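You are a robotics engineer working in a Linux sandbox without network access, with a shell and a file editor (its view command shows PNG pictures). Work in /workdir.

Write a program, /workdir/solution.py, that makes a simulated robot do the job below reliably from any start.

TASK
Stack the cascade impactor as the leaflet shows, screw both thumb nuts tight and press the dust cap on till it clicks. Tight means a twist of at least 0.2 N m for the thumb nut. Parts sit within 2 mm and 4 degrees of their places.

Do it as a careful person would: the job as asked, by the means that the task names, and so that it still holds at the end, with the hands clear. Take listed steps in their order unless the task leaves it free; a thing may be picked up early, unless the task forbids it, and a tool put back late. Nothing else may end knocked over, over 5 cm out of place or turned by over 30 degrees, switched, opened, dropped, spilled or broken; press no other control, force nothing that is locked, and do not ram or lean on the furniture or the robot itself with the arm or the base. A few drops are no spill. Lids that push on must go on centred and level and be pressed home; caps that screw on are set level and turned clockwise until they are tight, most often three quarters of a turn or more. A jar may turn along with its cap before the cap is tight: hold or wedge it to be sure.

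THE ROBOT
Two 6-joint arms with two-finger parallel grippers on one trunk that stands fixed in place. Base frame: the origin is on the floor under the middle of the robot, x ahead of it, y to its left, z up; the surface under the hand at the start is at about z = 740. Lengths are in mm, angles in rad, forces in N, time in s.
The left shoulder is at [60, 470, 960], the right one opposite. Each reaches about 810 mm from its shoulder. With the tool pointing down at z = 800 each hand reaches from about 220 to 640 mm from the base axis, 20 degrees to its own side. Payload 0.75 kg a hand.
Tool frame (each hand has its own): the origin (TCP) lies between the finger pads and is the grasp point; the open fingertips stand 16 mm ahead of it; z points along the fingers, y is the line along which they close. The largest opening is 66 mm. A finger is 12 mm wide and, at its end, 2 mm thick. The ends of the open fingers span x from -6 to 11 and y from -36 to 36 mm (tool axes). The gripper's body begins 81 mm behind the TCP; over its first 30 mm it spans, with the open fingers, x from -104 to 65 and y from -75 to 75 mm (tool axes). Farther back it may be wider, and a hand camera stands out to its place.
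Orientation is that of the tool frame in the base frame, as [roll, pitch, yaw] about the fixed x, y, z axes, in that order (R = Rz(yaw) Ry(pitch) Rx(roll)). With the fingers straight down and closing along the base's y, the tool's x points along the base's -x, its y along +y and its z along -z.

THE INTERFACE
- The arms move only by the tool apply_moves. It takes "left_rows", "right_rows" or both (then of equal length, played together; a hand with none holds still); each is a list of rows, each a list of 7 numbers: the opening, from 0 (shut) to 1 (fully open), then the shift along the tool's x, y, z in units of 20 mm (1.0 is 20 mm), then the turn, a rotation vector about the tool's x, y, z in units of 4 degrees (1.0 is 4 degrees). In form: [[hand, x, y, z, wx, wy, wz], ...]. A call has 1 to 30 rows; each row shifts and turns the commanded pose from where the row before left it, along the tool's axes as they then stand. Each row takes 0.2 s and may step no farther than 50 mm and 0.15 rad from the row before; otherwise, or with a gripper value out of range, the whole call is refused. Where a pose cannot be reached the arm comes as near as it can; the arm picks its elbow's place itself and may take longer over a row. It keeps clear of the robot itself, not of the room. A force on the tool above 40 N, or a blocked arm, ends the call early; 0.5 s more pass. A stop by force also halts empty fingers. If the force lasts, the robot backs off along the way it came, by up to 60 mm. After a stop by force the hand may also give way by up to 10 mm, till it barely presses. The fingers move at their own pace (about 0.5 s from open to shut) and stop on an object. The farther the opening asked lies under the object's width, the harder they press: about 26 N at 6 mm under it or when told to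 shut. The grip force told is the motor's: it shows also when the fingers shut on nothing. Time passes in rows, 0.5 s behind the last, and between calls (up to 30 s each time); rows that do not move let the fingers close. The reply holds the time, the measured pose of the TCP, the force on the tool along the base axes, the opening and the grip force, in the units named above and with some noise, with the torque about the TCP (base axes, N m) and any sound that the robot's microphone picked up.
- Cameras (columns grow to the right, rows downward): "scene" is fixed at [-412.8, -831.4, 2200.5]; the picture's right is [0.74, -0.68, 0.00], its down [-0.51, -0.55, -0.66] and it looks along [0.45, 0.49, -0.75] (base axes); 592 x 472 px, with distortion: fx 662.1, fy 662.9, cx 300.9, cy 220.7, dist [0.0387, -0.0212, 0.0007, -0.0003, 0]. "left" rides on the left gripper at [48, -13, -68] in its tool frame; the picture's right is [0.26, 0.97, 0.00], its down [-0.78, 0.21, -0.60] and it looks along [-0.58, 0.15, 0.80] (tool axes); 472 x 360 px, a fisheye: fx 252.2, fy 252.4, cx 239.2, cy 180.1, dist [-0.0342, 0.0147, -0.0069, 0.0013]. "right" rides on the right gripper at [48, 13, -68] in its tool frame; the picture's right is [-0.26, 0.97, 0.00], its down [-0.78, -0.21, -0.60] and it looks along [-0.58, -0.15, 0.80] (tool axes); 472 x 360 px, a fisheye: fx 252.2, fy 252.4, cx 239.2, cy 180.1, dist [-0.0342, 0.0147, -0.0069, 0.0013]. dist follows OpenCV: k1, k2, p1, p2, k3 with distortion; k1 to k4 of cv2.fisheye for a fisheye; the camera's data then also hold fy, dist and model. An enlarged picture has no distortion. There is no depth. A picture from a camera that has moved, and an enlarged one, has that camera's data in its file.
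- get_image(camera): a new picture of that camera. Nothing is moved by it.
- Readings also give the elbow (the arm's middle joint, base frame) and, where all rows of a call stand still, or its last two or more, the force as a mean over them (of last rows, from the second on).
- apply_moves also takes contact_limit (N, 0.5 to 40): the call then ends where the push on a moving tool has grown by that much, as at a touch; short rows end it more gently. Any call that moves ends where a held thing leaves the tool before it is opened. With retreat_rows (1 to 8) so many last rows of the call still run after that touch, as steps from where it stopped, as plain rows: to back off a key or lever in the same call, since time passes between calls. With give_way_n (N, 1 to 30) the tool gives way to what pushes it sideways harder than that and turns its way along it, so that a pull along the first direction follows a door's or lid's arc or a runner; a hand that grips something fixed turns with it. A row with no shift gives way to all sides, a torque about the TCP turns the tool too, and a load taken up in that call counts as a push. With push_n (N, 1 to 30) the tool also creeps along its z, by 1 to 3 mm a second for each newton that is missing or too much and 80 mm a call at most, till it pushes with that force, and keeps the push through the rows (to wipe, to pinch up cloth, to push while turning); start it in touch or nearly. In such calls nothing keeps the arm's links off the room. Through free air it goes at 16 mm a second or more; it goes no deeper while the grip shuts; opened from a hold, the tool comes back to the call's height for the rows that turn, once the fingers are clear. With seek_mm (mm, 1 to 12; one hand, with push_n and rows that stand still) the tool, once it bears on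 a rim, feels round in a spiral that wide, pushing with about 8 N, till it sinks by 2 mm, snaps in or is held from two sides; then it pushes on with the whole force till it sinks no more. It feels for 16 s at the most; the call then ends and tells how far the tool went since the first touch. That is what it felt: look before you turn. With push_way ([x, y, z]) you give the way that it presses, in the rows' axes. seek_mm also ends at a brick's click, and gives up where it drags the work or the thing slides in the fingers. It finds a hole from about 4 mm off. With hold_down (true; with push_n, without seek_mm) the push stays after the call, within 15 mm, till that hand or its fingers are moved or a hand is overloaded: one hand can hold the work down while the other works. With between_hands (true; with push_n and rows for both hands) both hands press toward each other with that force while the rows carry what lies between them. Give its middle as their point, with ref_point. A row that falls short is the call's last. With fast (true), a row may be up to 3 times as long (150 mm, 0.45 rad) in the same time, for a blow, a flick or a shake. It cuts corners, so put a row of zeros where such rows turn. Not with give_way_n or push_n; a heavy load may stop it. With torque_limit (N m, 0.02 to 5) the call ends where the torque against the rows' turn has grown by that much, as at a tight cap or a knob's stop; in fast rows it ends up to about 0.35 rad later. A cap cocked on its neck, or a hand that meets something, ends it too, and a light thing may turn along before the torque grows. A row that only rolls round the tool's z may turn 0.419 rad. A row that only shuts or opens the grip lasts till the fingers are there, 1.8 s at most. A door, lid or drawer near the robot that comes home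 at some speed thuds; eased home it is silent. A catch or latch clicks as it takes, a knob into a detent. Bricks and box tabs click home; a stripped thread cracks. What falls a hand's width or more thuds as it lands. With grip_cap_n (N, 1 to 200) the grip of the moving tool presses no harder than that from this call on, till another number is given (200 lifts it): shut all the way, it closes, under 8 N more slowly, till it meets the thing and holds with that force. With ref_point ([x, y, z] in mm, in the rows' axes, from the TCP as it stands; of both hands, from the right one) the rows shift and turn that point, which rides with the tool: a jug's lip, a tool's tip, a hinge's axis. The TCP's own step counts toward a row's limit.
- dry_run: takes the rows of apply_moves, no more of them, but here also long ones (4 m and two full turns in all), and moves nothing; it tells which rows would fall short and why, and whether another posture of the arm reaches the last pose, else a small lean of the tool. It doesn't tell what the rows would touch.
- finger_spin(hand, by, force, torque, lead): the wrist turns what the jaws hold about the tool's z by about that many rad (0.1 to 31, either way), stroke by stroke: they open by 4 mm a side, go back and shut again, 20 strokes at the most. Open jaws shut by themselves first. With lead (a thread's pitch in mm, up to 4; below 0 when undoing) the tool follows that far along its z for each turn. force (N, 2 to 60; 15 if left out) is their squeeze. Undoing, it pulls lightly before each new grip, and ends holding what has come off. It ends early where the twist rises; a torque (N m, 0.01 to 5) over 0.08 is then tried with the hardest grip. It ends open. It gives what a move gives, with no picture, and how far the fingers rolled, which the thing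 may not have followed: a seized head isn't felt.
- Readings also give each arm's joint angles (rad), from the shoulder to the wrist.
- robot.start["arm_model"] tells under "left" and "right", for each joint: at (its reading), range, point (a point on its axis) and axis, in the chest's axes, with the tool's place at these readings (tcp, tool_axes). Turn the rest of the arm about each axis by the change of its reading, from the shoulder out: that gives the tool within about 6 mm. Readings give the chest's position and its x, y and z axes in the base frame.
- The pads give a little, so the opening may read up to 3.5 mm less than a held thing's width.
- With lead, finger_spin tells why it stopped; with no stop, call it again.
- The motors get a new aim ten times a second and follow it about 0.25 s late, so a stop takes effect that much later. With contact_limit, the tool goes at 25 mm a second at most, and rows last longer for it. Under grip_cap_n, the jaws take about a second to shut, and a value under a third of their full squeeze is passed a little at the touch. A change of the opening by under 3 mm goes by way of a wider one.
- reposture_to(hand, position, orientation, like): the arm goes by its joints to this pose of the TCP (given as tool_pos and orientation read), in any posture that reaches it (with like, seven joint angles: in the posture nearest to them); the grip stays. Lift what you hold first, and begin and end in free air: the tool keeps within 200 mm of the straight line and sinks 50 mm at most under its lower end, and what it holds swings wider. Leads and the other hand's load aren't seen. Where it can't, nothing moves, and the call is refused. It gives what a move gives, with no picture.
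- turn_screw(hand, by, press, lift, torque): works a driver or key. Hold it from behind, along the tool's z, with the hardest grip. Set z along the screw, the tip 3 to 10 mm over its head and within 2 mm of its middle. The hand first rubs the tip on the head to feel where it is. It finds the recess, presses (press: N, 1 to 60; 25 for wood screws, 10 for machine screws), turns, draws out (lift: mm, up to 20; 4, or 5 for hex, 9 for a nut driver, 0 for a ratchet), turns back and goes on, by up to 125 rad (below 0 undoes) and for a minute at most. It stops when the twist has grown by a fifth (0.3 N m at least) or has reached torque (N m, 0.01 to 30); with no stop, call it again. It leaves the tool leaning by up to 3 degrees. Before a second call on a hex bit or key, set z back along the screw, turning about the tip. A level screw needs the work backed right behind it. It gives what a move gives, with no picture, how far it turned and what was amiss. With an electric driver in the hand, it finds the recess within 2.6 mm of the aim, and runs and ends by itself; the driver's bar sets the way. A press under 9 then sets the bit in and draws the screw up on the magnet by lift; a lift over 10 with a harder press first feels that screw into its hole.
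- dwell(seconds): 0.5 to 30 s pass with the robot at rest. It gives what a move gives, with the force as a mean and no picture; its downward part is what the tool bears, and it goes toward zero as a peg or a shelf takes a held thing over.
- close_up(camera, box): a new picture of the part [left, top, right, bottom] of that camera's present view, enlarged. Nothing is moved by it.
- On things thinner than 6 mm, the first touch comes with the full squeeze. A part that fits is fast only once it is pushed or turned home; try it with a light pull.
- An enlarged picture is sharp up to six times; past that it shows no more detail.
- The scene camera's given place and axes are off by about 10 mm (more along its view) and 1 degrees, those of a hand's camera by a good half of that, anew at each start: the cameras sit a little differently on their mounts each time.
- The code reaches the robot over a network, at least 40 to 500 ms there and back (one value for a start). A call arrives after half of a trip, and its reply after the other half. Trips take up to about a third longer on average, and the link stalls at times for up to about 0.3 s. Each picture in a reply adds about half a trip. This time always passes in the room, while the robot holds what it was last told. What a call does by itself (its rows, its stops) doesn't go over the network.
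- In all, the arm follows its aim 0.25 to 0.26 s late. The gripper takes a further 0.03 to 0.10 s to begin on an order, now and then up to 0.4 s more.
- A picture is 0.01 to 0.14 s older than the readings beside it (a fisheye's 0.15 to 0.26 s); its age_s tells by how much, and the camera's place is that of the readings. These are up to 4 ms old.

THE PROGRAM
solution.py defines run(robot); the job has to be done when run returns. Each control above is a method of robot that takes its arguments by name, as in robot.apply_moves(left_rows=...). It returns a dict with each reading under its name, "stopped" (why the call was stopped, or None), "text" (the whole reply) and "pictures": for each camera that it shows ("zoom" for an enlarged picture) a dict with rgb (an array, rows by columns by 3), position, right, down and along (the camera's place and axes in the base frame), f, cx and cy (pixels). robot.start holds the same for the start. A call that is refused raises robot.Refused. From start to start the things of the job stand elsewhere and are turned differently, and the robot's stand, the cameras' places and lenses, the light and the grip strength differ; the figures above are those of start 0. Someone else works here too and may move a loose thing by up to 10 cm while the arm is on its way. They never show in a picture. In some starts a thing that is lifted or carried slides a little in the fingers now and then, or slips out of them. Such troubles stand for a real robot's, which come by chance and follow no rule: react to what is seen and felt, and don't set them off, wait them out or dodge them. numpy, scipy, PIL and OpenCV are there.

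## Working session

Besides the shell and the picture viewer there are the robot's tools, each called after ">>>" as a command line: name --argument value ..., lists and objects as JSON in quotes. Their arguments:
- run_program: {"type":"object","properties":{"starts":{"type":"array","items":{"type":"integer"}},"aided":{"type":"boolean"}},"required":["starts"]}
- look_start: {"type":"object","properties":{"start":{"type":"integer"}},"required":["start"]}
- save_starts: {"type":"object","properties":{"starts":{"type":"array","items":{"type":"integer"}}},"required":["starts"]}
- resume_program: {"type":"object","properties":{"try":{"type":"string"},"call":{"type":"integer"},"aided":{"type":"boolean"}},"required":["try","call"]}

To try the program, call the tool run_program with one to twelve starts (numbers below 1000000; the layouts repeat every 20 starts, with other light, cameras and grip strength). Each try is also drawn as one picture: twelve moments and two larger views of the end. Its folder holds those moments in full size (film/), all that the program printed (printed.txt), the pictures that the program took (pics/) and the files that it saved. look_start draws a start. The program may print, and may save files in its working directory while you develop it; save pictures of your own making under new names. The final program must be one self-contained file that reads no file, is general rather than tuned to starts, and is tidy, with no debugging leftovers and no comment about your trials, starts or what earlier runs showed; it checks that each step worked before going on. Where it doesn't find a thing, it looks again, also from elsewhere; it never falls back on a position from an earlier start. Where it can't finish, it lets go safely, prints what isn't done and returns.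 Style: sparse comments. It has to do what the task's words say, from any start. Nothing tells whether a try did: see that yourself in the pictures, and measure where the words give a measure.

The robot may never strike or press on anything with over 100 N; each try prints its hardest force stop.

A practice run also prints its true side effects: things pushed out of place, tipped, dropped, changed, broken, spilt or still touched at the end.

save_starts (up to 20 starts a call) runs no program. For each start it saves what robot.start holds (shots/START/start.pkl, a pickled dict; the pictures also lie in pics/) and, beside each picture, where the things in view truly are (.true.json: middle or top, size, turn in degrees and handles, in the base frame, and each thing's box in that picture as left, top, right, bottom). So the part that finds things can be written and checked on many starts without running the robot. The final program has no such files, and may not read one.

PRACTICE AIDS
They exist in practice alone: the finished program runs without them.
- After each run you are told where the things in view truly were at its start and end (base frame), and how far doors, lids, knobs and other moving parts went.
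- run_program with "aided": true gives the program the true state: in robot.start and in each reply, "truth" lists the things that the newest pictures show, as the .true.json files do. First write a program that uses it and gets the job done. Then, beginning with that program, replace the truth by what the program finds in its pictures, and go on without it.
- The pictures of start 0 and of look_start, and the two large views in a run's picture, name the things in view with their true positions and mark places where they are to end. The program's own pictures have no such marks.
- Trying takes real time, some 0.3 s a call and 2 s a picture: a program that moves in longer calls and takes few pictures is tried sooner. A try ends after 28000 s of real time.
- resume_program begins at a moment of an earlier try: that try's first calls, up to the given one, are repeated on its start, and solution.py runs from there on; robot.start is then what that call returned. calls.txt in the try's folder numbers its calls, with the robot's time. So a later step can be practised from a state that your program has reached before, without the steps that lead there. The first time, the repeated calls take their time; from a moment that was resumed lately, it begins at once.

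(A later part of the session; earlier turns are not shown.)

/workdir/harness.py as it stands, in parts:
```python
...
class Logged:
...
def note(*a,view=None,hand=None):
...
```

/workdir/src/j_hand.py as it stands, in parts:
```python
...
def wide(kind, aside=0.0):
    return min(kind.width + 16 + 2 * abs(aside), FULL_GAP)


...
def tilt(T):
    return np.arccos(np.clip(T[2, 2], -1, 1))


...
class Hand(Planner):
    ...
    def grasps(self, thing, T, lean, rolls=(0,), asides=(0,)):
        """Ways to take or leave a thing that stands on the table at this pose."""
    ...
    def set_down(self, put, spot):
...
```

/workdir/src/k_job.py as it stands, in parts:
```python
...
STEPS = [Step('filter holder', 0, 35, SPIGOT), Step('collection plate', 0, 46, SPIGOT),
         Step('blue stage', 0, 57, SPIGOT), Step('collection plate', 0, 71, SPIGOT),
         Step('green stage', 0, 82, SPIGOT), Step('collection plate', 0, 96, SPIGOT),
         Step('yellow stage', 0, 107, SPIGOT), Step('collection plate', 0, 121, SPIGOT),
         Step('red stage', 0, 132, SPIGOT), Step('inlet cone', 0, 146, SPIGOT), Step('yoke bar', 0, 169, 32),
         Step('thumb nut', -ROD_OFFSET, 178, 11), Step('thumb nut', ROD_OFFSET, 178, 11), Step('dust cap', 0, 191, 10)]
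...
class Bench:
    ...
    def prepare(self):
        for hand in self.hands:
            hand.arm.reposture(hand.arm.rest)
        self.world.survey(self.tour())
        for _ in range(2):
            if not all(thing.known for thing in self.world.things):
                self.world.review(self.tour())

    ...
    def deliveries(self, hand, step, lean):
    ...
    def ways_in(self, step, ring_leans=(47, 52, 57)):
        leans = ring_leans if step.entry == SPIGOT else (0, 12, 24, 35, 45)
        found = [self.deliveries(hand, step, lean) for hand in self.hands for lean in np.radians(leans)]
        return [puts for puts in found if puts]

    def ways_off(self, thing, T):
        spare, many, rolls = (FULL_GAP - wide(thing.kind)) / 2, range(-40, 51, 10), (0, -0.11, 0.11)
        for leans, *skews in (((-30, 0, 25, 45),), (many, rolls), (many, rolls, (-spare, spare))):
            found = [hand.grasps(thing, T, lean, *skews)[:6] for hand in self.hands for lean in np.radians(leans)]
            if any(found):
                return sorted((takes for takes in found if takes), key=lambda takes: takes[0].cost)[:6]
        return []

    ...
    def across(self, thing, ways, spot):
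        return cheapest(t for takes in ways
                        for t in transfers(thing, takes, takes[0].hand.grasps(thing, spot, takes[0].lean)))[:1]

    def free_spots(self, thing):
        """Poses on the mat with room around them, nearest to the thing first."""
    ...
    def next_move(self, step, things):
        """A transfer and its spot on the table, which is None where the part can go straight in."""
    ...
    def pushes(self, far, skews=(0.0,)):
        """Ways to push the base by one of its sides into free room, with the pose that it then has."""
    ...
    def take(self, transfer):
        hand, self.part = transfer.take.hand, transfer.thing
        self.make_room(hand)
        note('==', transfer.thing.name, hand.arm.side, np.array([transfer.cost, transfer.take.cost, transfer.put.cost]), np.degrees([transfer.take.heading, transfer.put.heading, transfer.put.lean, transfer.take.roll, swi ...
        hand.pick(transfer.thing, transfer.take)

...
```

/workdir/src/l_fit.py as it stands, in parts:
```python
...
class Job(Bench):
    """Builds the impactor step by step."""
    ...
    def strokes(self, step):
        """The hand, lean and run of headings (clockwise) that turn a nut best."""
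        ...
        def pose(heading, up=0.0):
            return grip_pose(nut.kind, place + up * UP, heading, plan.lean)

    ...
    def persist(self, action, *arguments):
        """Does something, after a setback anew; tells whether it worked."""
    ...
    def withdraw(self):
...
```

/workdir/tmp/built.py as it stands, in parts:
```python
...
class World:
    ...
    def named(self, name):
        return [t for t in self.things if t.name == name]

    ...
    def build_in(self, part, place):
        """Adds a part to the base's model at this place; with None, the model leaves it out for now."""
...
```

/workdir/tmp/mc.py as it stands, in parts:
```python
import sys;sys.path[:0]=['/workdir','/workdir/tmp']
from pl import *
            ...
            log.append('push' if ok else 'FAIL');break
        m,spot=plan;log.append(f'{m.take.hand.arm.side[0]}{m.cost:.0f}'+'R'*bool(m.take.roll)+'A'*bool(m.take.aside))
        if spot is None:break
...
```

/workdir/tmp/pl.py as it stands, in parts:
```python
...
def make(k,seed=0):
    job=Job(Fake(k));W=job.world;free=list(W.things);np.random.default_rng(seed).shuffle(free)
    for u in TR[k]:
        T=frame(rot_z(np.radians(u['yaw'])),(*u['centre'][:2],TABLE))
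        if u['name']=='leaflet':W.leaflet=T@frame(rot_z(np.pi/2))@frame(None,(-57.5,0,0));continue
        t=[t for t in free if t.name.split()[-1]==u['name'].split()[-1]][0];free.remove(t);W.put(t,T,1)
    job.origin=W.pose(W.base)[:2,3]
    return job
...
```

```bash
cd /workdir && export OMP_NUM_THREADS=1 && cat > tmp/aside.py <<'EOF'
import sys,os,traceback;sys.path[:0]=['/workdir/src','/workdir']
from harness import *
import l_fit
from l_fit import *
def run(robot):
    k=int(os.getcwd().split('start')[-1])
    robot=Logged(robot);job=Job(robot);job.prepare();W=job.world
    def trial(name,rolls):
        t=W.named(name)[0];T=W.pose(t);spare=(FULL_GAP-wide(t.kind))/2
        ways=[h.grasps(t,T,l,rolls,(-spare,spare))[:6] for h in job.hands for l in np.radians((-20,-10,0,10,20))]
        ways=sorted((w for w in ways if w),key=lambda w:w[0].cost)[:4]
        move,spot=min(((m,s) for s in itertools.islice(job.free_spots(t),8) for m in job.across(t,ways,s)),key=lambda m:m[0].cost)
        job.take(move);a=move.take.hand.arm
        note('HELD',name,(inv(a.grip)@np.r_[PAD,1])[:3],np.degrees(tilt(a.pose@a.grip)),a.gap)
        move.put.hand.set_down(move.put,spot)
        note('DOWN',t.doubtful,W.pose(t)[:3,3]-spot[:3,3])
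    for name,rolls in (('yoke bar',(0,-.11,.11) if k%3 else (-.11,.11)),('yoke bar',(-.11,.11)),('thumb nut' if k%2 else 'dust cap',(0,))):
        job.tasks=[(job.install,[s for s in STEPS if s.name==name][0])]
        l_fit.TRIES=2;job.persist(trial,name,rolls)
    job.withdraw()
EOF
cp tmp/aside.py solution.py
```

```text
(no output)
```

>>> run_program --starts '[3007,4047,4002,4003,4011,4022]' --aided true

```text
start 3007: the program crashed; ended at 143 s after 63 calls; force stops 0; side effects: none; picture: runs/031_start3007/film.png
truly, at the start (base frame, mm): impactor base middle [422.0, 72.0, 834.0], turned -9.0 degrees; filter holder middle [405.0, -168.0, 748.0], turned -96.0 degrees; collection plate middle [449.0, -53.0, 748.0], turned -163.0 degrees; jet stage middle [426.0, 292.0, 749.0], turned 49.0 degrees; collection plate middle [455.0, 396.0, 748.0], turned -30.0 degrees; jet stage middle [412.0, -285.0, 749.0], turned 165.0 degrees; collection plate middle [353.0, 419.0, 748.0], turned -87.0 degrees; jet stage middle [420.0, 209.0, 749.0], turned -173.0 degrees; collection plate middle [345.0, 213.0, 748.0], turned 170.0 degrees; jet stage middle [509.0, -257.0, 749.0], turned 41.0 degrees; inlet cone middle [282.0, 296.0, 767.0], turned -127.0 degrees; yoke bar middle [252.0, 95.0, 744.0], turned -93.0 degrees; thumb nut middle [341.0, -184.0, 747.0], turned -125.0 degrees; thumb nut middle [274.0, -227.0, 747.0], turned -143.0 degrees; dust cap middle [372.0, -76.0, 748.0], turned 70.0 degrees; leaflet middle [574.0, 94.0, 888.0], turned -90.0 degrees
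truly, at the end (base frame, mm): impactor base middle [422.0, 72.0, 834.0], turned -9.0 degrees; filter holder middle [405.0, -168.0, 748.0], turned -96.0 degrees; collection plate middle [449.0, -53.0, 748.0], turned -163.0 degrees; jet stage middle [426.0, 292.0, 749.0], turned 49.0 degrees; collection plate middle [455.0, 396.0, 748.0], turned -30.0 degrees; jet stage middle [412.0, -285.0, 749.0], turned 165.0 degrees; collection plate middle [353.0, 419.0, 748.0], turned -87.0 degrees; jet stage middle [420.0, 209.0, 749.0], turned -173.0 degrees; collection plate middle [345.0, 213.0, 748.0], turned 170.0 degrees; jet stage middle [509.0, -257.0, 749.0], turned 41.0 degrees; inlet cone middle [282.0, 296.0, 767.0], turned -127.0 degrees; yoke bar middle [230.0, 46.0, 744.0], turned -93.0 degrees; thumb nut middle [341.0, -184.0, 747.0], turned -125.0 degrees; thumb nut middle [274.0, -227.0, 747.0], turned -143.0 degrees; dust cap middle [372.0, -76.0, 748.0], turned 70.0 degrees; leaflet middle [574.0, 94.0, 888.0], turned -90.0 degrees
Setback: the yoke bar is not where it was
Traceback (most recent call last):
  File "solution.py", line 19, in run
    l_fit.TRIES=2;job.persist(trial,name,rolls)
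                  ~~~~~~~~~~~^^^^^^^^^^^^^^^^^^
  File "/workdir/src/l_fit.py", line 367, in persist
    action(*arguments)
    ~~~~~~^^^^^^^^^^^^
  File "solution.py", line 12, in trial
    move,spot=min(((m,s) for s in itertools.islice(job.free_spots(t),8) for m in job.across(t,ways,s)),key=lambda m:m[0].cost)
              ~~~^^^^^^^^^^^^^^^^^^^^^^^^^^^^^^^^^^^^^^^^^^^^^^^^^^^^^^^^^^^^^^^^^^^^^^^^^^^^^^^^^^^^^^^^^^^^^^^^^^^^^^^^^^^^^
ValueError: min() iterable argument is empty

start 4047: the program ran to its end; ended at 194 s after 85 calls; force stops 0; side effects: none; picture: runs/031_start4047/film.png
truly, at the start (base frame, mm): impactor base middle [422.0, 72.0, 834.0], turned -9.0 degrees; filter holder middle [405.0, -168.0, 748.0], turned -96.0 degrees; collection plate middle [449.0, -53.0, 748.0], turned -163.0 degrees; jet stage middle [426.0, 292.0, 749.0], turned 49.0 degrees; collection plate middle [455.0, 396.0, 748.0], turned -30.0 degrees; jet stage middle [412.0, -285.0, 749.0], turned 165.0 degrees; collection plate middle [353.0, 419.0, 748.0], turned -87.0 degrees; jet stage middle [420.0, 209.0, 749.0], turned -173.0 degrees; collection plate middle [345.0, 213.0, 748.0], turned 170.0 degrees; jet stage middle [509.0, -257.0, 749.0], turned 41.0 degrees; inlet cone middle [282.0, 296.0, 767.0], turned -127.0 degrees; yoke bar middle [252.0, 95.0, 744.0], turned -93.0 degrees; thumb nut middle [341.0, -184.0, 747.0], turned -125.0 degrees; thumb nut middle [274.0, -227.0, 747.0], turned -143.0 degrees; dust cap middle [372.0, -76.0, 748.0], turned 70.0 degrees; leaflet middle [574.0, 94.0, 888.0], turned -90.0 degrees
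truly, at the end (base frame, mm): impactor base middle [422.0, 72.0, 834.0], turned -9.0 degrees; filter holder middle [405.0, -168.0, 748.0], turned -96.0 degrees; collection plate middle [449.0, -53.0, 748.0], turned -163.0 degrees; jet stage middle [426.0, 292.0, 749.0], turned 49.0 degrees; collection plate middle [455.0, 396.0, 748.0], turned -30.0 degrees; jet stage middle [412.0, -285.0, 749.0], turned 165.0 degrees; collection plate middle [353.0, 419.0, 748.0], turned -87.0 degrees; jet stage middle [420.0, 209.0, 749.0], turned -173.0 degrees; collection plate middle [345.0, 213.0, 748.0], turned 170.0 degrees; jet stage middle [509.0, -257.0, 749.0], turned 41.0 degrees; inlet cone middle [282.0, 296.0, 767.0], turned -127.0 degrees; yoke bar middle [283.0, -20.0, 744.0], turned -90.0 degrees; thumb nut middle [321.0, -162.0, 747.0], turned -116.0 degrees; thumb nut middle [274.0, -227.0, 747.0], turned -143.0 degrees; dust cap middle [372.0, -76.0, 748.0], turned 70.0 degrees

start 4002: the program crashed; ended at 58 s after 28 calls; force stops 0; side effects: none; picture: runs/031_start4002/film.png
truly, at the start (base frame, mm): impactor base middle [378.0, 24.0, 834.0], turned -153.0 degrees; filter holder middle [209.0, -167.0, 748.0], turned -61.0 degrees; collection plate middle [233.0, -289.0, 748.0], turned -90.0 degrees; jet stage middle [360.0, 392.0, 749.0], turned -71.0 degrees; collection plate middle [366.0, 300.0, 748.0], turned -166.0 degrees; jet stage middle [376.0, -346.0, 749.0], turned -100.0 degrees; collection plate middle [343.0, 196.0, 748.0], turned -93.0 degrees; jet stage middle [276.0, 325.0, 749.0], turned 89.0 degrees; collection plate middle [235.0, 184.0, 748.0], turned 152.0 degrees; jet stage middle [333.0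, -159.0, 749.0], turned 44.0 degrees; inlet cone middle [491.0, 274.0, 767.0], turned 176.0 degrees; yoke bar middle [234.0, 67.0, 744.0], turned 62.0 degrees; thumb nut middle [378.0, -238.0, 747.0], turned -138.0 degrees; thumb nut middle [444.0, -242.0, 747.0], turned -144.0 degrees; dust cap middle [277.0, -87.0, 748.0], turned -70.0 degrees; leaflet middle [533.0, 20.0, 888.0], turned -90.0 degrees
truly, at the end (base frame, mm): impactor base middle [378.0, 24.0, 834.0], turned -153.0 degrees; filter holder middle [209.0, -167.0, 748.0], turned -61.0 degrees; collection plate middle [233.0, -289.0, 748.0], turned -90.0 degrees; jet stage middle [360.0, 392.0, 749.0], turned -71.0 degrees; collection plate middle [366.0, 300.0, 748.0], turned -166.0 degrees; jet stage middle [376.0, -346.0, 749.0], turned -100.0 degrees; collection plate middle [343.0, 196.0, 748.0], turned -93.0 degrees; jet stage middle [276.0, 325.0, 749.0], turned 89.0 degrees; collection plate middle [235.0, 184.0, 748.0], turned 152.0 degrees; jet stage middle [333.0, -159.0, 749.0], turned 44.0 degrees; inlet cone middle [491.0, 274.0, 767.0], turned 176.0 degrees; yoke bar middle [234.0, 67.0, 744.0], turned 62.0 degrees; thumb nut middle [378.0, -238.0, 747.0], turned -138.0 degrees; thumb nut middle [444.0, -242.0, 747.0], turned -144.0 degrees; dust cap middle [277.0, -87.0, 748.0], turned -70.0 degrees
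Traceback (most recent call last):
  File "solution.py", line 19, in run
    l_fit.TRIES=2;job.persist(trial,name,rolls)
                  ~~~~~~~~~~~^^^^^^^^^^^^^^^^^^
  File "/workdir/src/l_fit.py", line 367, in persist
    action(*arguments)
    ~~~~~~^^^^^^^^^^^^
  File "solution.py", line 12, in trial
    move,spot=min(((m,s) for s in itertools.islice(job.free_spots(t),8) for m in job.across(t,ways,s)),key=lambda m:m[0].cost)
              ~~~^^^^^^^^^^^^^^^^^^^^^^^^^^^^^^^^^^^^^^^^^^^^^^^^^^^^^^^^^^^^^^^^^^^^^^^^^^^^^^^^^^^^^^^^^^^^^^^^^^^^^^^^^^^^^
ValueError: min() iterable argument is empty

start 4003: the program crashed; ended at 279 s after 111 calls; force stops 0; side effects: none; picture: runs/031_start4003/film.png
truly, at the start (base frame, mm): impactor base middle [434.0, -97.0, 834.0], turned -90.0 degrees; filter holder middle [401.0, -299.0, 748.0], turned -162.0 degrees; collection plate middle [428.0, 25.0, 748.0], turned -83.0 degrees; jet stage middle [537.0, 185.0, 749.0], turned -93.0 degrees; collection plate middle [332.0, -30.0, 748.0], turned -97.0 degrees; jet stage middle [366.0, -460.0, 749.0], turned 37.0 degrees; collection plate middle [431.0, 161.0, 748.0], turned -117.0 degrees; jet stage middle [306.0, 269.0, 749.0], turned 5.0 degrees; collection plate middle [258.0, 61.0, 748.0], turned -5.0 degrees; jet stage middle [313.0, -179.0, 749.0], turned -157.0 degrees; inlet cone middle [296.0, 146.0, 767.0], turned 85.0 degrees; yoke bar middle [254.0, -51.0, 744.0], turned -85.0 degrees; thumb nut middle [542.0, -340.0, 747.0], turned -9.0 degrees; thumb nut middle [336.0, -251.0, 747.0], turned 65.0 degrees; dust cap middle [487.0, -236.0, 748.0], turned -110.0 degrees; leaflet middle [586.0, -81.0, 888.0], turned -89.0 degrees
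truly, at the end (base frame, mm): impactor base middle [434.0, -97.0, 834.0], turned -90.0 degrees; filter holder middle [401.0, -299.0, 748.0], turned -162.0 degrees; collection plate middle [428.0, 25.0, 748.0], turned -83.0 degrees; jet stage middle [537.0, 185.0, 749.0], turned -93.0 degrees; collection plate middle [332.0, -30.0, 748.0], turned -97.0 degrees; jet stage middle [366.0, -460.0, 749.0], turned 37.0 degrees; collection plate middle [431.0, 161.0, 748.0], turned -117.0 degrees; jet stage middle [306.0, 269.0, 749.0], turned 5.0 degrees; collection plate middle [258.0, 61.0, 748.0], turned -5.0 degrees; jet stage middle [313.0, -179.0, 749.0], turned -157.0 degrees; inlet cone middle [296.0, 146.0, 767.0], turned 85.0 degrees; yoke bar middle [272.0, -361.0, 744.0], turned -1.0 degrees; thumb nut middle [542.0, -340.0, 747.0], turned -9.0 degrees; thumb nut middle [355.0, -316.0, 747.0], turned 88.0 degrees; dust cap middle [487.0, -236.0, 748.0], turned -110.0 degrees; impinger head middle [322.0, 670.0, 803.0], turned -90.0 degrees
Setback: the thumb nut is not where it was
Setback: right arm: stopped in row 9 (right hand): the held thing left the tool; the commanded pose is now the measured one
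Traceback (most recent call last):
  File "solution.py", line 20, in run
    job.withdraw()
    ~~~~~~~~~~~~^^
  File "/workdir/src/l_fit.py", line 380, in withdraw
    self.put_aside(hand)
    ~~~~~~~~~~~~~~^^^^^^
  File "/workdir/src/k_job.py", line 279, in put_aside
    self.world.put(thing, arm.pose @ arm.grip, 3.0)
    ~~~~~~~~~~~~~~^^^^^^^^^^^^^^^^^^^^^^^^^^^^^^^^^
  File "/workdir/src/g_world.py", line 109, in put
    k = thing.slot
        ^^^^^^^^^^
AttributeError: 'NoneType' object has no attribute 'slot'

start 4011: the program ran to its end; ended at 185 s after 83 calls; force stops 0; side effects: none; picture: runs/031_start4011/film.png
truly, at the start (base frame, mm): impactor base middle [393.0, -24.0, 834.0], turned -71.0 degrees; filter holder middle [420.0, -346.0, 748.0], turned 27.0 degrees; collection plate middle [461.0, -164.0, 748.0], turned 71.0 degrees; jet stage middle [281.0, 342.0, 749.0], turned 134.0 degrees; collection plate middle [314.0, 229.0, 748.0], turned 177.0 degrees; jet stage middle [302.0, -179.0, 749.0], turned -111.0 degrees; collection plate middle [275.0, 140.0, 748.0], turned 116.0 degrees; jet stage middle [580.0, 258.0, 749.0], turned 139.0 degrees; collection plate middle [371.0, 123.0, 748.0], turned 112.0 degrees; jet stage middle [521.0, -281.0, 749.0], turned -92.0 degrees; inlet cone middle [467.0, 134.0, 767.0], turned -87.0 degrees; yoke bar middle [263.0, 24.0, 744.0], turned 84.0 degrees; thumb nut middle [592.0, -300.0, 747.0], turned 115.0 degrees; thumb nut middle [425.0, -238.0, 747.0], turned 24.0 degrees; dust cap middle [257.0, -332.0, 748.0], turned 165.0 degrees; leaflet middle [583.0, -30.0, 888.0], turned -90.0 degrees
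truly, at the end (base frame, mm): impactor base middle [393.0, -24.0, 834.0], turned -71.0 degrees; filter holder middle [420.0, -346.0, 748.0], turned 27.0 degrees; collection plate middle [461.0, -164.0, 748.0], turned 71.0 degrees; jet stage middle [281.0, 342.0, 749.0], turned 134.0 degrees; jet stage middle [302.0, -179.0, 749.0], turned -111.0 degrees; collection plate middle [275.0, 140.0, 748.0], turned 116.0 degrees; jet stage middle [580.0, 258.0, 749.0], turned 139.0 degrees; collection plate middle [371.0, 123.0, 748.0], turned 112.0 degrees; jet stage middle [521.0, -281.0, 749.0], turned -92.0 degrees; inlet cone middle [467.0, 134.0, 767.0], turned -87.0 degrees; yoke bar middle [273.0, -62.0, 744.0], turned 89.0 degrees; thumb nut middle [592.0, -300.0, 747.0], turned 115.0 degrees; thumb nut middle [431.0, -244.0, 747.0], turned 21.0 degrees; dust cap middle [257.0, -332.0, 748.0], turned 165.0 degrees; impinger head middle [322.0, 720.0, 803.0], turned -90.0 degrees; impinger head middle [264.0, 720.0, 803.0], turned 90.0 degrees

start 4022: the program crashed; ended at 57 s after 28 calls; force stops 0; side effects: none; picture: runs/031_start4022/film.png
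truly, at the start (base frame, mm): impactor base middle [378.0, 24.0, 834.0], turned -153.0 degrees; filter holder middle [210.0, -167.0, 748.0], turned -61.0 degrees; collection plate middle [233.0, -289.0, 748.0], turned -90.0 degrees; jet stage middle [359.0, 392.0, 749.0], turned -70.0 degrees; collection plate middle [366.0, 300.0, 748.0], turned -166.0 degrees; jet stage middle [377.0, -346.0, 749.0], turned -100.0 degrees; collection plate middle [343.0, 196.0, 748.0], turned -93.0 degrees; jet stage middle [276.0, 325.0, 749.0], turned 89.0 degrees; collection plate middle [235.0, 184.0, 748.0], turned 152.0 degrees; jet stage middle [333.0, -159.0, 749.0], turned 44.0 degrees; inlet cone middle [491.0, 274.0, 767.0], turned 176.0 degrees; yoke bar middle [234.0, 67.0, 744.0], turned 62.0 degrees; thumb nut middle [378.0, -238.0, 747.0], turned -138.0 degrees; thumb nut middle [444.0, -242.0, 747.0], turned -144.0 degrees; dust cap middle [277.0, -87.0, 748.0], turned -70.0 degrees; leaflet middle [533.0, 20.0, 888.0], turned -90.0 degrees
truly, at the end (base frame, mm): impactor base middle [378.0, 24.0, 834.0], turned -153.0 degrees; filter holder middle [210.0, -167.0, 748.0], turned -61.0 degrees; collection plate middle [233.0, -289.0, 748.0], turned -90.0 degrees; jet stage middle [359.0, 392.0, 749.0], turned -70.0 degrees; collection plate middle [366.0, 300.0, 748.0], turned -166.0 degrees; jet stage middle [377.0, -346.0, 749.0], turned -100.0 degrees; collection plate middle [343.0, 196.0, 748.0], turned -93.0 degrees; jet stage middle [276.0, 325.0, 749.0], turned 89.0 degrees; collection plate middle [235.0, 184.0, 748.0], turned 152.0 degrees; jet stage middle [333.0, -159.0, 749.0], turned 44.0 degrees; inlet cone middle [491.0, 274.0, 767.0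], turned 176.0 degrees; yoke bar middle [234.0, 67.0, 744.0], turned 62.0 degrees; thumb nut middle [378.0, -238.0, 747.0], turned -138.0 degrees; thumb nut middle [444.0, -242.0, 747.0], turned -144.0 degrees; dust cap middle [277.0, -87.0, 748.0], turned -70.0 degrees; impinger head middle [272.0, 770.0, 803.0], turned -90.0 degrees
Traceback (most recent call last):
  File "solution.py", line 19, in run
    l_fit.TRIES=2;job.persist(trial,name,rolls)
                  ~~~~~~~~~~~^^^^^^^^^^^^^^^^^^
  File "/workdir/src/l_fit.py", line 367, in persist
    action(*arguments)
    ~~~~~~^^^^^^^^^^^^
  File "solution.py", line 12, in trial
    move,spot=min(((m,s) for s in itertools.islice(job.free_spots(t),8) for m in job.across(t,ways,s)),key=lambda m:m[0].cost)
              ~~~^^^^^^^^^^^^^^^^^^^^^^^^^^^^^^^^^^^^^^^^^^^^^^^^^^^^^^^^^^^^^^^^^^^^^^^^^^^^^^^^^^^^^^^^^^^^^^^^^^^^^^^^^^^^^
ValueError: min() iterable argument is empty
```

```bash
cd /workdir && export OMP_NUM_THREADS=1 && for d in runs/031_*; do echo $d; grep -E "==|HELD|DOWN|SETB|at grip" $d/out.txt | cut -c1-150; done; cat > tmp/mc2.py <<'EOF'
import sys;sys.path[:0]=['/workdir','/workdir/tmp']
from pl import *
import l_fit,j_hand,g_world,k_job
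np.set_printoptions(precision=0,suppress=True)
t00=time.time();n=0;bad=0
for seed in range(int(sys.argv[1]),int(sys.argv[2])):
    if time.time()-t00>float(sys.argv[3]):break
    g=np.random.default_rng(seed);k=seed%20;job=make(k,seed);W=job.world
    W.x[:56]=g.normal(size=56)*np.tile(ARM_ERRORS,2)*.8
    d=g.normal(size=2)*4+[-4*(seed//20%2==0),0];W.leaflet[:2,3]+=d+g.normal(size=2)*4
    for t in W.things:W.x[t.slot][:2]+=d
    for h in job.hands:h.arm.q=h.arm.rest
    for step in STEPS:
      W.x[W.base.slot]+=g.normal(size=3)*[1,1,.015]
      things=[t for t in W.named(step.name) if t.loose];log=[];t0=time.time();t=things[0];start=W.pose(t)[:3,3]
      for _ in range(6):
        plan=job.next_move(step,things)
        if plan is None:
            state=W.x.copy();ok=False
            for far in (45.,90.):
                for push,after in list(job.pushes(far)):
                    W.x[W.base.slot][:2]=after[:2,3]
                    ok=ok or bool(job.next_move(step,things))
                    W.x=state.copy()
            log.append('push' if ok else 'FAIL');break
        m,spot=plan;t=m.thing;log.append(f'{m.take.hand.arm.side[0]}{m.cost:.0f}'+'R'*bool(m.take.roll)+'A'*bool(m.take.aside))
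        if spot is None:break
        W.put(t,spot,1)
      else:log.append('LOOP')
      if 'nut' in step.name:
        try:job.strokes(step)
        except Setback:log.append('NOSTROKE')
      n+=1;bad+=log[-1] in('FAIL','LOOP','NOSTROKE')
      if log[-1] in('FAIL','LOOP','push','NOSTROKE') or any(c in ''.join(log) for c in 'RA'):print(seed,k,step.name,start,d,'base',W.x[W.base.slot][:2],'leaf',W.leaflet[:2,3],log,'off',len(job.ways_off(t,W.pose(t))),'in',len(job.ways_in(step)),round(time.time()-t0),flush=True)
      t.loose=False;W.build_in(t,(step.along,0,step.level))
print(n/14,bad)
EOF
(python tmp/mc2.py 0 400 300 > tmp/mc1.txt 2>&1 & python tmp/mc2.py 400 800 300 > tmp/mc2.txt 2>&1; wait); cat tmp/mc1.txt tmp/mc2.txt
```

```text
runs/031_start3007
29 == yoke bar left [2.  1.2 0.1] [267.9 270.    0.    0.    0.1] 12.0
31 SETBACK the yoke bar is not where it was
runs/031_start4002
runs/031_start4003
29 == yoke bar right [4.  2.  0.3] [274.9 315.  -20.    0.    4.5] 12.0
35 at grip [-0.1 -0.8 -0.3 -1.5  1.1 -1.4]
38 HELD yoke bar [-0.3 -0.1  8.6] 1.463203340429895 25.5
46 DOWN False [-1.9 -0.9  0. ]
47 == yoke bar right [4.2 3.5 0. ] [314.5   0.  -20.   -6.3   3.2] 12.0
55 at grip [ 0.2  0.2  0.4  4.4 -2.2 -1.5]
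58 HELD yoke bar [-0.5 -0.5 11.8] 1.5518874043844253 25.5
65 DOWN False [ 0.4 -0.1  0. ]
66 == thumb nut right [0.2 0.1 0. ] [  3.1  10.  -10.    0.    0.1] -11.5
68 SETBACK the thumb nut is not where it was
101 == thumb nut right [0.7 0.3 0.3] [220. 220.  10.   0.   0.] 11.5
107 at grip [ 0.8  0.3  0.1 -0.7 -0.6 -4.6]
109 SETBACK right arm: stopped in row 9 (right hand): the held thing left the tool; the commanded pose is now the measured one
runs/031_start4011
29 == yoke bar right [4.5 3.5 0.1] [84.5 90.   0.  -6.3  3.7] -12.0
35 at grip [-0.4 -0.5 -0.1 -4.7  1.2  1.8]
38 HELD yoke bar [-0.5  0.5 10.6] 1.7990132867602728 25.5
45 DOWN False [-0.4  0.6  0. ]
47 == yoke bar left [3.9 3.4 0. ] [269.6 270.   10.    6.3   3.1] 12.0
53 at grip [ 0.4 -0.1  0.4  1.1 -3.9 -0.4]
56 HELD yoke bar [-0.1  0.5 11.4] 0.263772946238868 25.5
63 DOWN False [ 0.4 -0.4  0. ]
66 == thumb nut right [0.1 0.1 0.1] [57.8 60.   0.   0.   0. ] -11.5
72 at grip [-0.3 -0.  -0.2  1.1  1.3 -0.9]
75 HELD thumb nut [ 0.3  0.7 11. ] 1.308476208106778 25.8
82 DOWN False [-0.3 -0.8  0. ]
runs/031_start4022
runs/031_start4047
29 == yoke bar left [4.7 3.6 0.1] [267.8 270.    0.   -6.3   2.9] 12.0
36 at grip [ 0.5 -0.2 -0.4 -1.3 -1.5 -0.4]
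39 HELD yoke bar [-0.  -0.2  9.5] 4.3766334392837045 25.5
46 DOWN False [ 0.2 -1.6  0. ]
49 == yoke bar right [3.9 3.4 0. ] [ 90.5  90.  -10.    6.3   3.3] 12.0
55 at grip [-0.2 -0.2  0.7 -1.2  2.2 -0. ]
58 HELD yoke bar [ 0.7 -0.2 10.7] 4.545500792087628 25.5
65 DOWN False [0.6 0.8 0. ]
66 == thumb nut right [0.1 0.  0. ] [47.7 50.   0.   0.   0. ] 11.5
74 at grip [-0.5  0.1 -0.8 -5.2  3.3 -2. ]
77 HELD thumb nut [ 0.3  0.5 10.2] 0.8657230068798966 25.2
84 DOWN False [-0.1 -1.3  0. ]
2 2 green stage [281. 326. 740.] [5. 1.] base [382.  25.] leaf [480.  18.] ['FAIL'] off 4 in 0 1
3 3 yoke bar [251. -61. 740.] [ -3. -10.] base [ 430. -108.] leaf [528. -90.] ['r6R', 'r4'] off 1 in 5 1
7 7 yoke bar [248.  98. 740.] [-4.  3.] base [416.  78.] leaf [518.  94.] ['l3A', 'l4'] off 4 in 5 2
13 13 thumb nut [485.  -4. 740.] [-3.  7.] base [406.  21.] leaf [521.  25.] ['push'] off 0 in 9 73
14.0 1
401 1 yoke bar [ 250. -116.  740.] [-9.  6.] base [383. -92.] leaf [516. -71.] ['r8R', 'r4'] off 5 in 7 1
407 7 yoke bar [247.  97. 740.] [-5.  2.] base [409.  68.] leaf [510.  95.] ['l4A', 'l5'] off 4 in 5 2
413 13 thumb nut [492. -13. 740.] [ 4. -2.] base [418.  25.] leaf [530.  19.] ['push'] off 0 in 8 52
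14.0 0
grep: runs/031_start4002/out.txt: No such file or directory
grep: runs/031_start4022/out.txt: No such file or directory
```

```bash
cd /workdir && cat src/h_arm.py | sed -n 1,156p; sed -n 1,135p src/g_world.py
```

```text
from g_world import *
from contextlib import suppress

FULL_GAP = 66.0
COMPLIANCE = np.array([3, 2.7, 2.6, 15, 15, 30]) / 1000
# Per joint, in mrad: a fixed part, and a part for each N m of weight that it bears.
SAG = np.array([[0, 2.5, 0, 0, 0, 0], [0, 2.25, 2.47, 13, 6, 0]])
FRICTION = np.array([[2.7, 3.3, 5.3, 2.3, 2.7, 2.9], [0, 1.49, 0.42, 0, 0, 0]])
ROW_SHIFT, ROW_TURN = 20.0, np.radians(4)


class Setback(Exception):
    """A step did not go as planned."""


def joint_distance(a, b):
    """Roughly how far the hand's parts move between two postures, in mm."""
    return max(np.linalg.norm((b - a) * [500, 450, 350, 200, 250, 150]), 0.1)


class Arm:
    """Moves one arm by joint readings, allowing for its sag and friction."""

    def __init__(self, side, robot, world):
        self.side, self.robot, self.world = side, robot, world
        self.opening = FULL_GAP
        self.trim, self.drag = np.zeros(6), np.zeros(6)
        self.way = np.zeros(6)
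        self.load, self.grip = None, None
        self.clicked = False
        self.outward = np.sign(SHOULDER[side][1])
        self.signs = np.array([-1, 1, 1, -1, 1, -1]) if side == 'left' else np.ones(6)
        self.rest = inverse(side, frame(leaning(-0.6 * self.outward, -0.2), (300, 420 * self.outward, 1010)))
        self.read(robot.start)
        self.aim = self.q.copy()

    def read(self, reply):
        side = self.side
        told = frame(Rotation.from_euler('xyz', reply[side + '_orientation']).as_matrix(), reply[side + '_tool_pos'])
        coarse = np.array(reply[side + '_joint angles'])[[0, 1, 3, 4, 5, 6]] * self.signs
        fine = inverse(side, told, coarse, -0.1)
        self.q = coarse if fine is None or np.abs(fine - coarse).max() > 0.02 else fine
        self.gap = reply[side + '_finger_gap']
        self.force, self.torque = np.array(reply[side + '_ft_force']), np.array(reply[side + '_ft_torque'])
        heard = str(reply.get('heard'))
        self.clicked = (self.clicked or 'snap' in heard or 'click' in heard) and 'pop' not in heard

    @property
    def pose(self):
        return self.world.tool(self.side, self.q)

    def aim_for(self, q, way=0):
        """The aim at which the joints come to q, moving this way (-1 to 1) against their friction."""
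        weight = weight_torques(self.side, q)
        sag = (SAG[0] + SAG[1] * weight) / 1000
        friction = (FRICTION[0] + FRICTION[1] * weight) / 1000
        return q + self.trim + way * (self.drag + friction) - sag

    def play(self, aims=(), rest=2):
        rows, hand = [], float(np.clip(self.opening / FULL_GAP, 0, 1))
        for aim in aims:
            stride = difference(forward(self.side, aim), forward(self.side, self.aim))
            parts = int(max(np.linalg.norm(stride[:3]) / 45, np.linalg.norm(stride[3:]) / 0.135)) + 1
            for q in np.linspace(self.aim, aim, parts + 1)[1:]:
                step = inv(forward(self.side, self.aim)) @ forward(self.side, q)
                rows.append(np.r_[hand, step[:3, 3] / ROW_SHIFT, rotvec(step[:3, :3]) / ROW_TURN].tolist())
                self.aim = q
        rows += [[hand] + [0.0] * 6] * rest
        for k in range(0, len(rows), 30):
            reply = self.robot.apply_moves(**{self.side + '_rows': rows[k:k + 30]})
            self.read(reply)
            if reply['stopped']:
                self.aim = self.q
                raise Setback(f"{self.side} arm: {reply['stopped']}")

    def reposture(self, aim):
        T = forward(self.side, aim)
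        self.read(self.robot.reposture_to(hand=self.side, position=T[:3, 3].tolist(),
                                          orientation=Rotation.from_matrix(T[:3, :3]).as_euler('xyz').tolist(),
                                          like=np.insert(aim * self.signs, 2, 0.0).tolist()))
        self.aim = aim

    def resync(self):
        """Commands the present aim outright, which undoes the drift that many rows add up to."""
        with suppress(self.robot.Refused):
            self.reposture(self.aim)
            self.trim = self.trim / 2

    def lead(self, route, rest=0):
        """Passes through joint readings, leading each joint against its friction."""
        ways = np.clip(np.gradient([self.q, *route], axis=0)[1:] / 0.0003, -1, 1)
        aims = [self.aim_for(q, way) for q, way in zip(route, ways)]
        self.play([*aims, aims[-1], self.aim_for(route[-1])], rest)

    def follow(self, waypoints, step=25.0):
        """Travels through joint waypoints, easing in and out."""
        route = np.array([self.q, *waypoints])
        marks = np.cumsum([0] + [joint_distance(a, b) for a, b in zip(route, route[1:])])
        count = int(marks[-1] / step) + 3
        speed = np.minimum(np.minimum(np.arange(count), np.arange(count)[::-1]) + 0.5, 3)
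        run = np.cumsum(speed) / speed.sum() * marks[-1]
        self.lead(np.stack([np.interp(run, marks, joint) for joint in route.T], 1), rest=1)

    def joints(self, T, near=None):
        q = self.world.joints(self.side, T, self.q if near is None else near, 0.0)
        if q is None:
            raise Setback(f'{self.side} arm cannot reach {np.round(T[:3, 3])}')
        return q

    def glide(self, T, step=5.0):
        """Goes slowly along a straight line to a pose."""
        here = self.pose
        change = difference(T, here)
        turn = np.linalg.norm(change[3:])
        count = int(max(np.linalg.norm(change[:3]) / step, turn / 0.05)) + 2
        route = [self.joints(nudge(here, change * t)) for t in np.sin(np.linspace(0, np.pi / 2, count + 1))]
        way = self.joints(nudge(here, change * np.repeat([1, turn > 0.02], 3))) - self.q
        self.way = way = np.clip(way / 0.0007, -1, 1)
        aims = [self.aim_for(q, way) for q in route[1:]]
        self.play([self.aim_for(route[0], way / 2), *aims, aims[-1], self.aim_for(route[-1])], rest=0)

    def sweep(self, poses):
        route = [self.q]
        for T in poses:
            route.append(self.joints(T, route[-1]))
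        self.lead(route[1:])

    def strain(self, T, before):
        """Steps on from the last pose to this one and keeps pushing; only the wrist's roll is left to trail."""
        q = self.joints(T)
        way = np.clip((q - self.joints(before)) / 0.0003, -0.85, 0.85) * [1, 1, 1, 1, 1, 0]
        self.play([self.aim_for(q, way)], rest=0)

    def settle(self, T, within=0.5, tries=5):
        """Corrects what friction has left of the way to a pose."""
        for _ in range(tries):
            miss = difference(T, self.pose)
            turn = np.linalg.norm(miss[3:])
            if np.linalg.norm(miss[:3] / within) < 1 and turn < 0.02:
                return True
            short = np.clip(self.joints(nudge(self.pose, miss * np.repeat([1, 0.4], 3))) - self.q, -0.008, 0.008)
            self.trim = np.clip(0.9 * self.trim + 0.25 * short, -0.008, 0.008)
            self.drag = np.clip(0.9 * self.drag + 0.15 * short * self.way, -0.002, 0.003)
            self.glide(T)
        return False

    def press(self, q, point, force):
        """Loads the soft joints so that the hand, staying at q, pushes straight down at this point."""
        axes, points = joint_axes(self.side, q)
        torques = (np.cross(point - points, -force * UP) * axes).sum(1) / 1000
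        self.play(np.linspace(self.aim, self.aim_for(q) + COMPLIANCE * torques, 4)[1:], rest=0)

    def look(self):
        view = EdgeView(self.robot.get_image(camera=self.side)['pictures'][self.side])
        view.side, view.q, view.gap = self.side, self.q, self.gap
        return view
from f_colour import *
import itertools
from harness import note  # dev

# Per arm: joint offsets, sag under weight, the root's pose, the hand's pose, and what is left over nearby.
ARM_ERRORS = np.r_[[0.05] * 6, [0.003, 0.006, 0.015, 0.015], [5.0] * 3, [0.012] * 3, [1.0] * 3, [0.006] * 3,
                   [0.5] * 3, [0.002] * 3]
LEFT_OVER = slice(22, 28)
RIGID, PLAY, ASKEW = spread(0.1, 0.001), spread((0.6, 0.6, 0.3), (0.005, 0.005, 0.012)), spread((0.4, 0.4, 1.5), 0.07)


def weight_torques(side, q):
    axes, points = joint_axes(side, q)
    loads = ((7.8, 0.3 * points[1] + 0.7 * points[2], 2), (7.4, (points[2] + points[3]) / 2, 3),
             (7.8, points[3] + 80 * axes[5], 6))
    torques = np.zeros(6)
    for weight, place, joints in loads:
        lever = place - points[:joints]
        torques[:joints] += weight * (axes[:joints, 1] * lever[:, 0] - axes[:joints, 0] * lever[:, 1]) / 1000
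    return torques


def camera_mount(side):
    s = 1 if side == 'right' else -1
    axes = [[-0.256 * s, -0.7757, -0.577], [0.9667, -0.2053 * s, -0.1528 * s], [0, -0.5967, 0.8024]]
    return frame(rot(rotvec(axes)), [47.7, 12.65 * s, -68.3])


def grounded(fit, view):
    """A fit slid along its line of sight onto the table."""
    eye, point = view.pose[:3, 3], fit.pose[:3, 3]
    return fit._replace(pose=frame(fit.pose[:3, :3], eye + (point - eye) * (TABLE - eye[2]) / (point[2] - eye[2])))


class Thing:
    def __init__(self, name, slot):
        self.name, self.slot = name, slot
        self.known, self.doubtful = False, False
        self.loose, self.built_in = True, False
        self.waist = (KINDS[name].tip_height + 5) * UP
        self.lay(0.0)

    def lay(self, tip, floor=0.0):
        """Takes the part to lie tipped about y and this high above the table, with its waist over its origin."""
        kind = KINDS[self.name]
        self.tip, self.floor, self.lie = tip, floor, np.eye(4)
        self.fallen, self.sideways = bool(tip or floor), np.sin(tip) > 0.01
        if self.fallen:
            waist = rot_y(tip) @ self.waist
            rise = floor - Placed(kind.solids, frame(rot_y(tip))).fixed[:, 2].min()
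            self.lie = frame(rot_y(tip), (-waist[0], 0, rise))
            solid = Placed(kind.solids, self.lie)
            kind = kind._replace(solids=[solid], radius=np.hypot(*solid.fixed[:, :2].T).max(),
                                 height=solid.fixed[:, 2].max(), tip_height=max(waist[2] + rise - 5, floor + 2))
        self.kind, self.solids = kind, list(kind.solids)

    def yaws(self, step):
        span = 360 if self.sideways else 180 if self.name == 'yoke bar' else step
        return np.radians(np.arange(0, span, step))

    def turns(self):
        """Orientations that it may have after a fall."""
        if self.name == 'yoke bar':
            return [rot_z(yaw) @ rot_y(tip) for yaw in np.radians(range(0, 180, 4)) for tip in (-0.3, -0.15, 0, 0.15, 0.3)]
        return [rot_z(yaw) @ rot_y(tip) for tip in np.radians(range(0, 181, 15))
                for yaw in np.linspace(0, 2 * np.pi, int(24 * np.sin(tip)) + 1, endpoint=False)]


class World:
    """A Kalman filter over both arms' errors and the places of the things on the table."""

    def __init__(self):
        n = len(ARM_ERRORS)
        self.arm_slot = {'left': slice(0, n), 'right': slice(n, 2 * n)}
        names = [name for name, kind in KINDS.items() for _ in range(kind.count)]
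        self.things = [Thing(name, slice(2 * n + 3 * k, 2 * n + 3 * k + 3)) for k, name in enumerate(names)]
        self.base = self.named('base')[0]
        self.rigid, self.rings, self.yoke, self.built = list(self.base.solids), [], [], {}
        self.mount = {side: camera_mount(side) for side in SHOULDER}
        self.x = np.zeros(2 * n + 3 * len(names))
        self.leaflet, self.plans = None, []
        self.loosen()

    def named(self, name):
        return [t for t in self.things if t.name == name]

    def on_table(self):
        return [t for t in self.things if t.known and t.loose]

    def build_in(self, part, place):
        """Adds a part to the base's model at this place; with None, the model leaves it out for now."""
        part.built_in = True
        self.built[part] = [Placed(part.solids, frame(None, place))] if place else []
        self.rigid, self.rings, self.yoke = list(self.base.kind.solids), [], []
        for other, solids in self.built.items():
            {'thumb nut': self.rigid, 'yoke bar': self.yoke}.get(other.name, self.rings).extend(solids)
        self.base.solids = self.rigid + self.rings + self.yoke

    def room(self, thing, P):
        """How far these points are from all other things."""
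        others = [distance(t.solids, apply(inv(self.pose(t)), P)) for t in self.on_table() if t is not thing]
        return np.min(others, 0, initial=np.inf)

    def loosen(self):
        self.P = np.diag(np.square(np.r_[ARM_ERRORS, ARM_ERRORS, [30, 30, 0.2] * len(self.things)]))
        self.last_q = {}

    def put(self, thing, T, doubt):
        k = thing.slot
        self.x[k], self.P[k], self.P[:, k] = (*T[:2, 3], np.arctan2(T[1, 0], T[0, 0])), 0, 0
        self.P[k, k] = np.diag(np.square([doubt, doubt, doubt / 100]))
        thing.known = True

    def unsettle(self, thing, doubt):
        self.P[thing.slot, thing.slot] += np.diag(np.square([doubt, doubt, doubt / 100]))

    def pose(self, thing):
        x, y, yaw = self.x[thing.slot]
        return frame(rot_z(yaw), (x, y, TABLE))

    def ends(self, side, e):
        root = frame(None, SHOULDER[side]) @ frame(rot(e[13:16]), e[10:13]) @ frame(None, -SHOULDER[side])
        return root, frame(rot(e[19:22]), e[16:19])

    def bend(self, side, q, e):
        return e[:6] + np.r_[0, e[6:10], 0] * weight_torques(side, q)

    def tool(self, side, q, e=None):
        """The tool's true pose at these joint readings."""
        e = self.x[self.arm_slot[side]] if e is None else e
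        root, hand = self.ends(side, e)
        return nudge(root @ forward(side, q + self.bend(side, q, e)) @ hand, e[LEFT_OVER])

    def camera(self, view):
        return self.tool(view.side, view.q) @ self.mount[view.side]
```

```bash
cd /workdir && export OMP_NUM_THREADS=1 && cat > tmp/wi.py <<'EOF'
import sys;sys.path[:0]=['/workdir','/workdir/tmp']
from pl import *
np.set_printoptions(precision=0,suppress=True)
def has(job,step,leans=None):
    L=leans or ((47,52,57) if step.entry==SPIGOT else (0,12,24,35,45))
    return any(job.deliveries(h,step,l) for l in np.radians(L) for h in job.hands)
for k in range(int(sys.argv[1]),int(sys.argv[2])):
    fails={};N=14
    for seed in range(N):
        g=np.random.default_rng(seed*20+k);job=make(k,seed);W=job.world
        W.x[:56]=g.normal(size=56)*np.tile(ARM_ERRORS,2)*.7
        d=g.normal(size=2)*3;W.leaflet[:2,3]+=d+g.normal(size=2)*3
        for t in W.things:W.x[t.slot][:2]+=d
        for s,step in enumerate(STEPS):
            W.x[W.base.slot]+=g.normal(size=3)*[1.3,1.3,.02]
            t=[t for t in W.named(step.name) if t.loose][0]
            if not has(job,step):
                fails.setdefault(s,[]).append([l for l in ((37,42,62,67,72,78) if s<10 else (-25,-12,55)) if has(job,step,(l,))])
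            t.loose=False;W.build_in(t,(step.along,0,step.level))
    print(k,fails,flush=True)
EOF
(timeout 400 python tmp/wi.py 0 10 > tmp/mc1.txt 2>&1 & timeout 400 python tmp/wi.py 10 20 > tmp/mc2.txt 2>&1; wait); cat tmp/mc1.txt tmp/mc2.txt
```

```text
0 {}
1 {}
2 {4: [[62, 67, 72, 78]], 5: [[62, 67, 72, 78]], 6: [[62, 67, 72, 78], [62, 67, 72, 78]], 7: [[37, 62, 67, 72, 78]]}
3 {}
4 {}
5 {}
6 {}
7 {}
8 {}
9 {}
10 {}
11 {}
12 {}
13 {}
14 {}
15 {}
16 {}
17 {}
18 {}
19 {}
```

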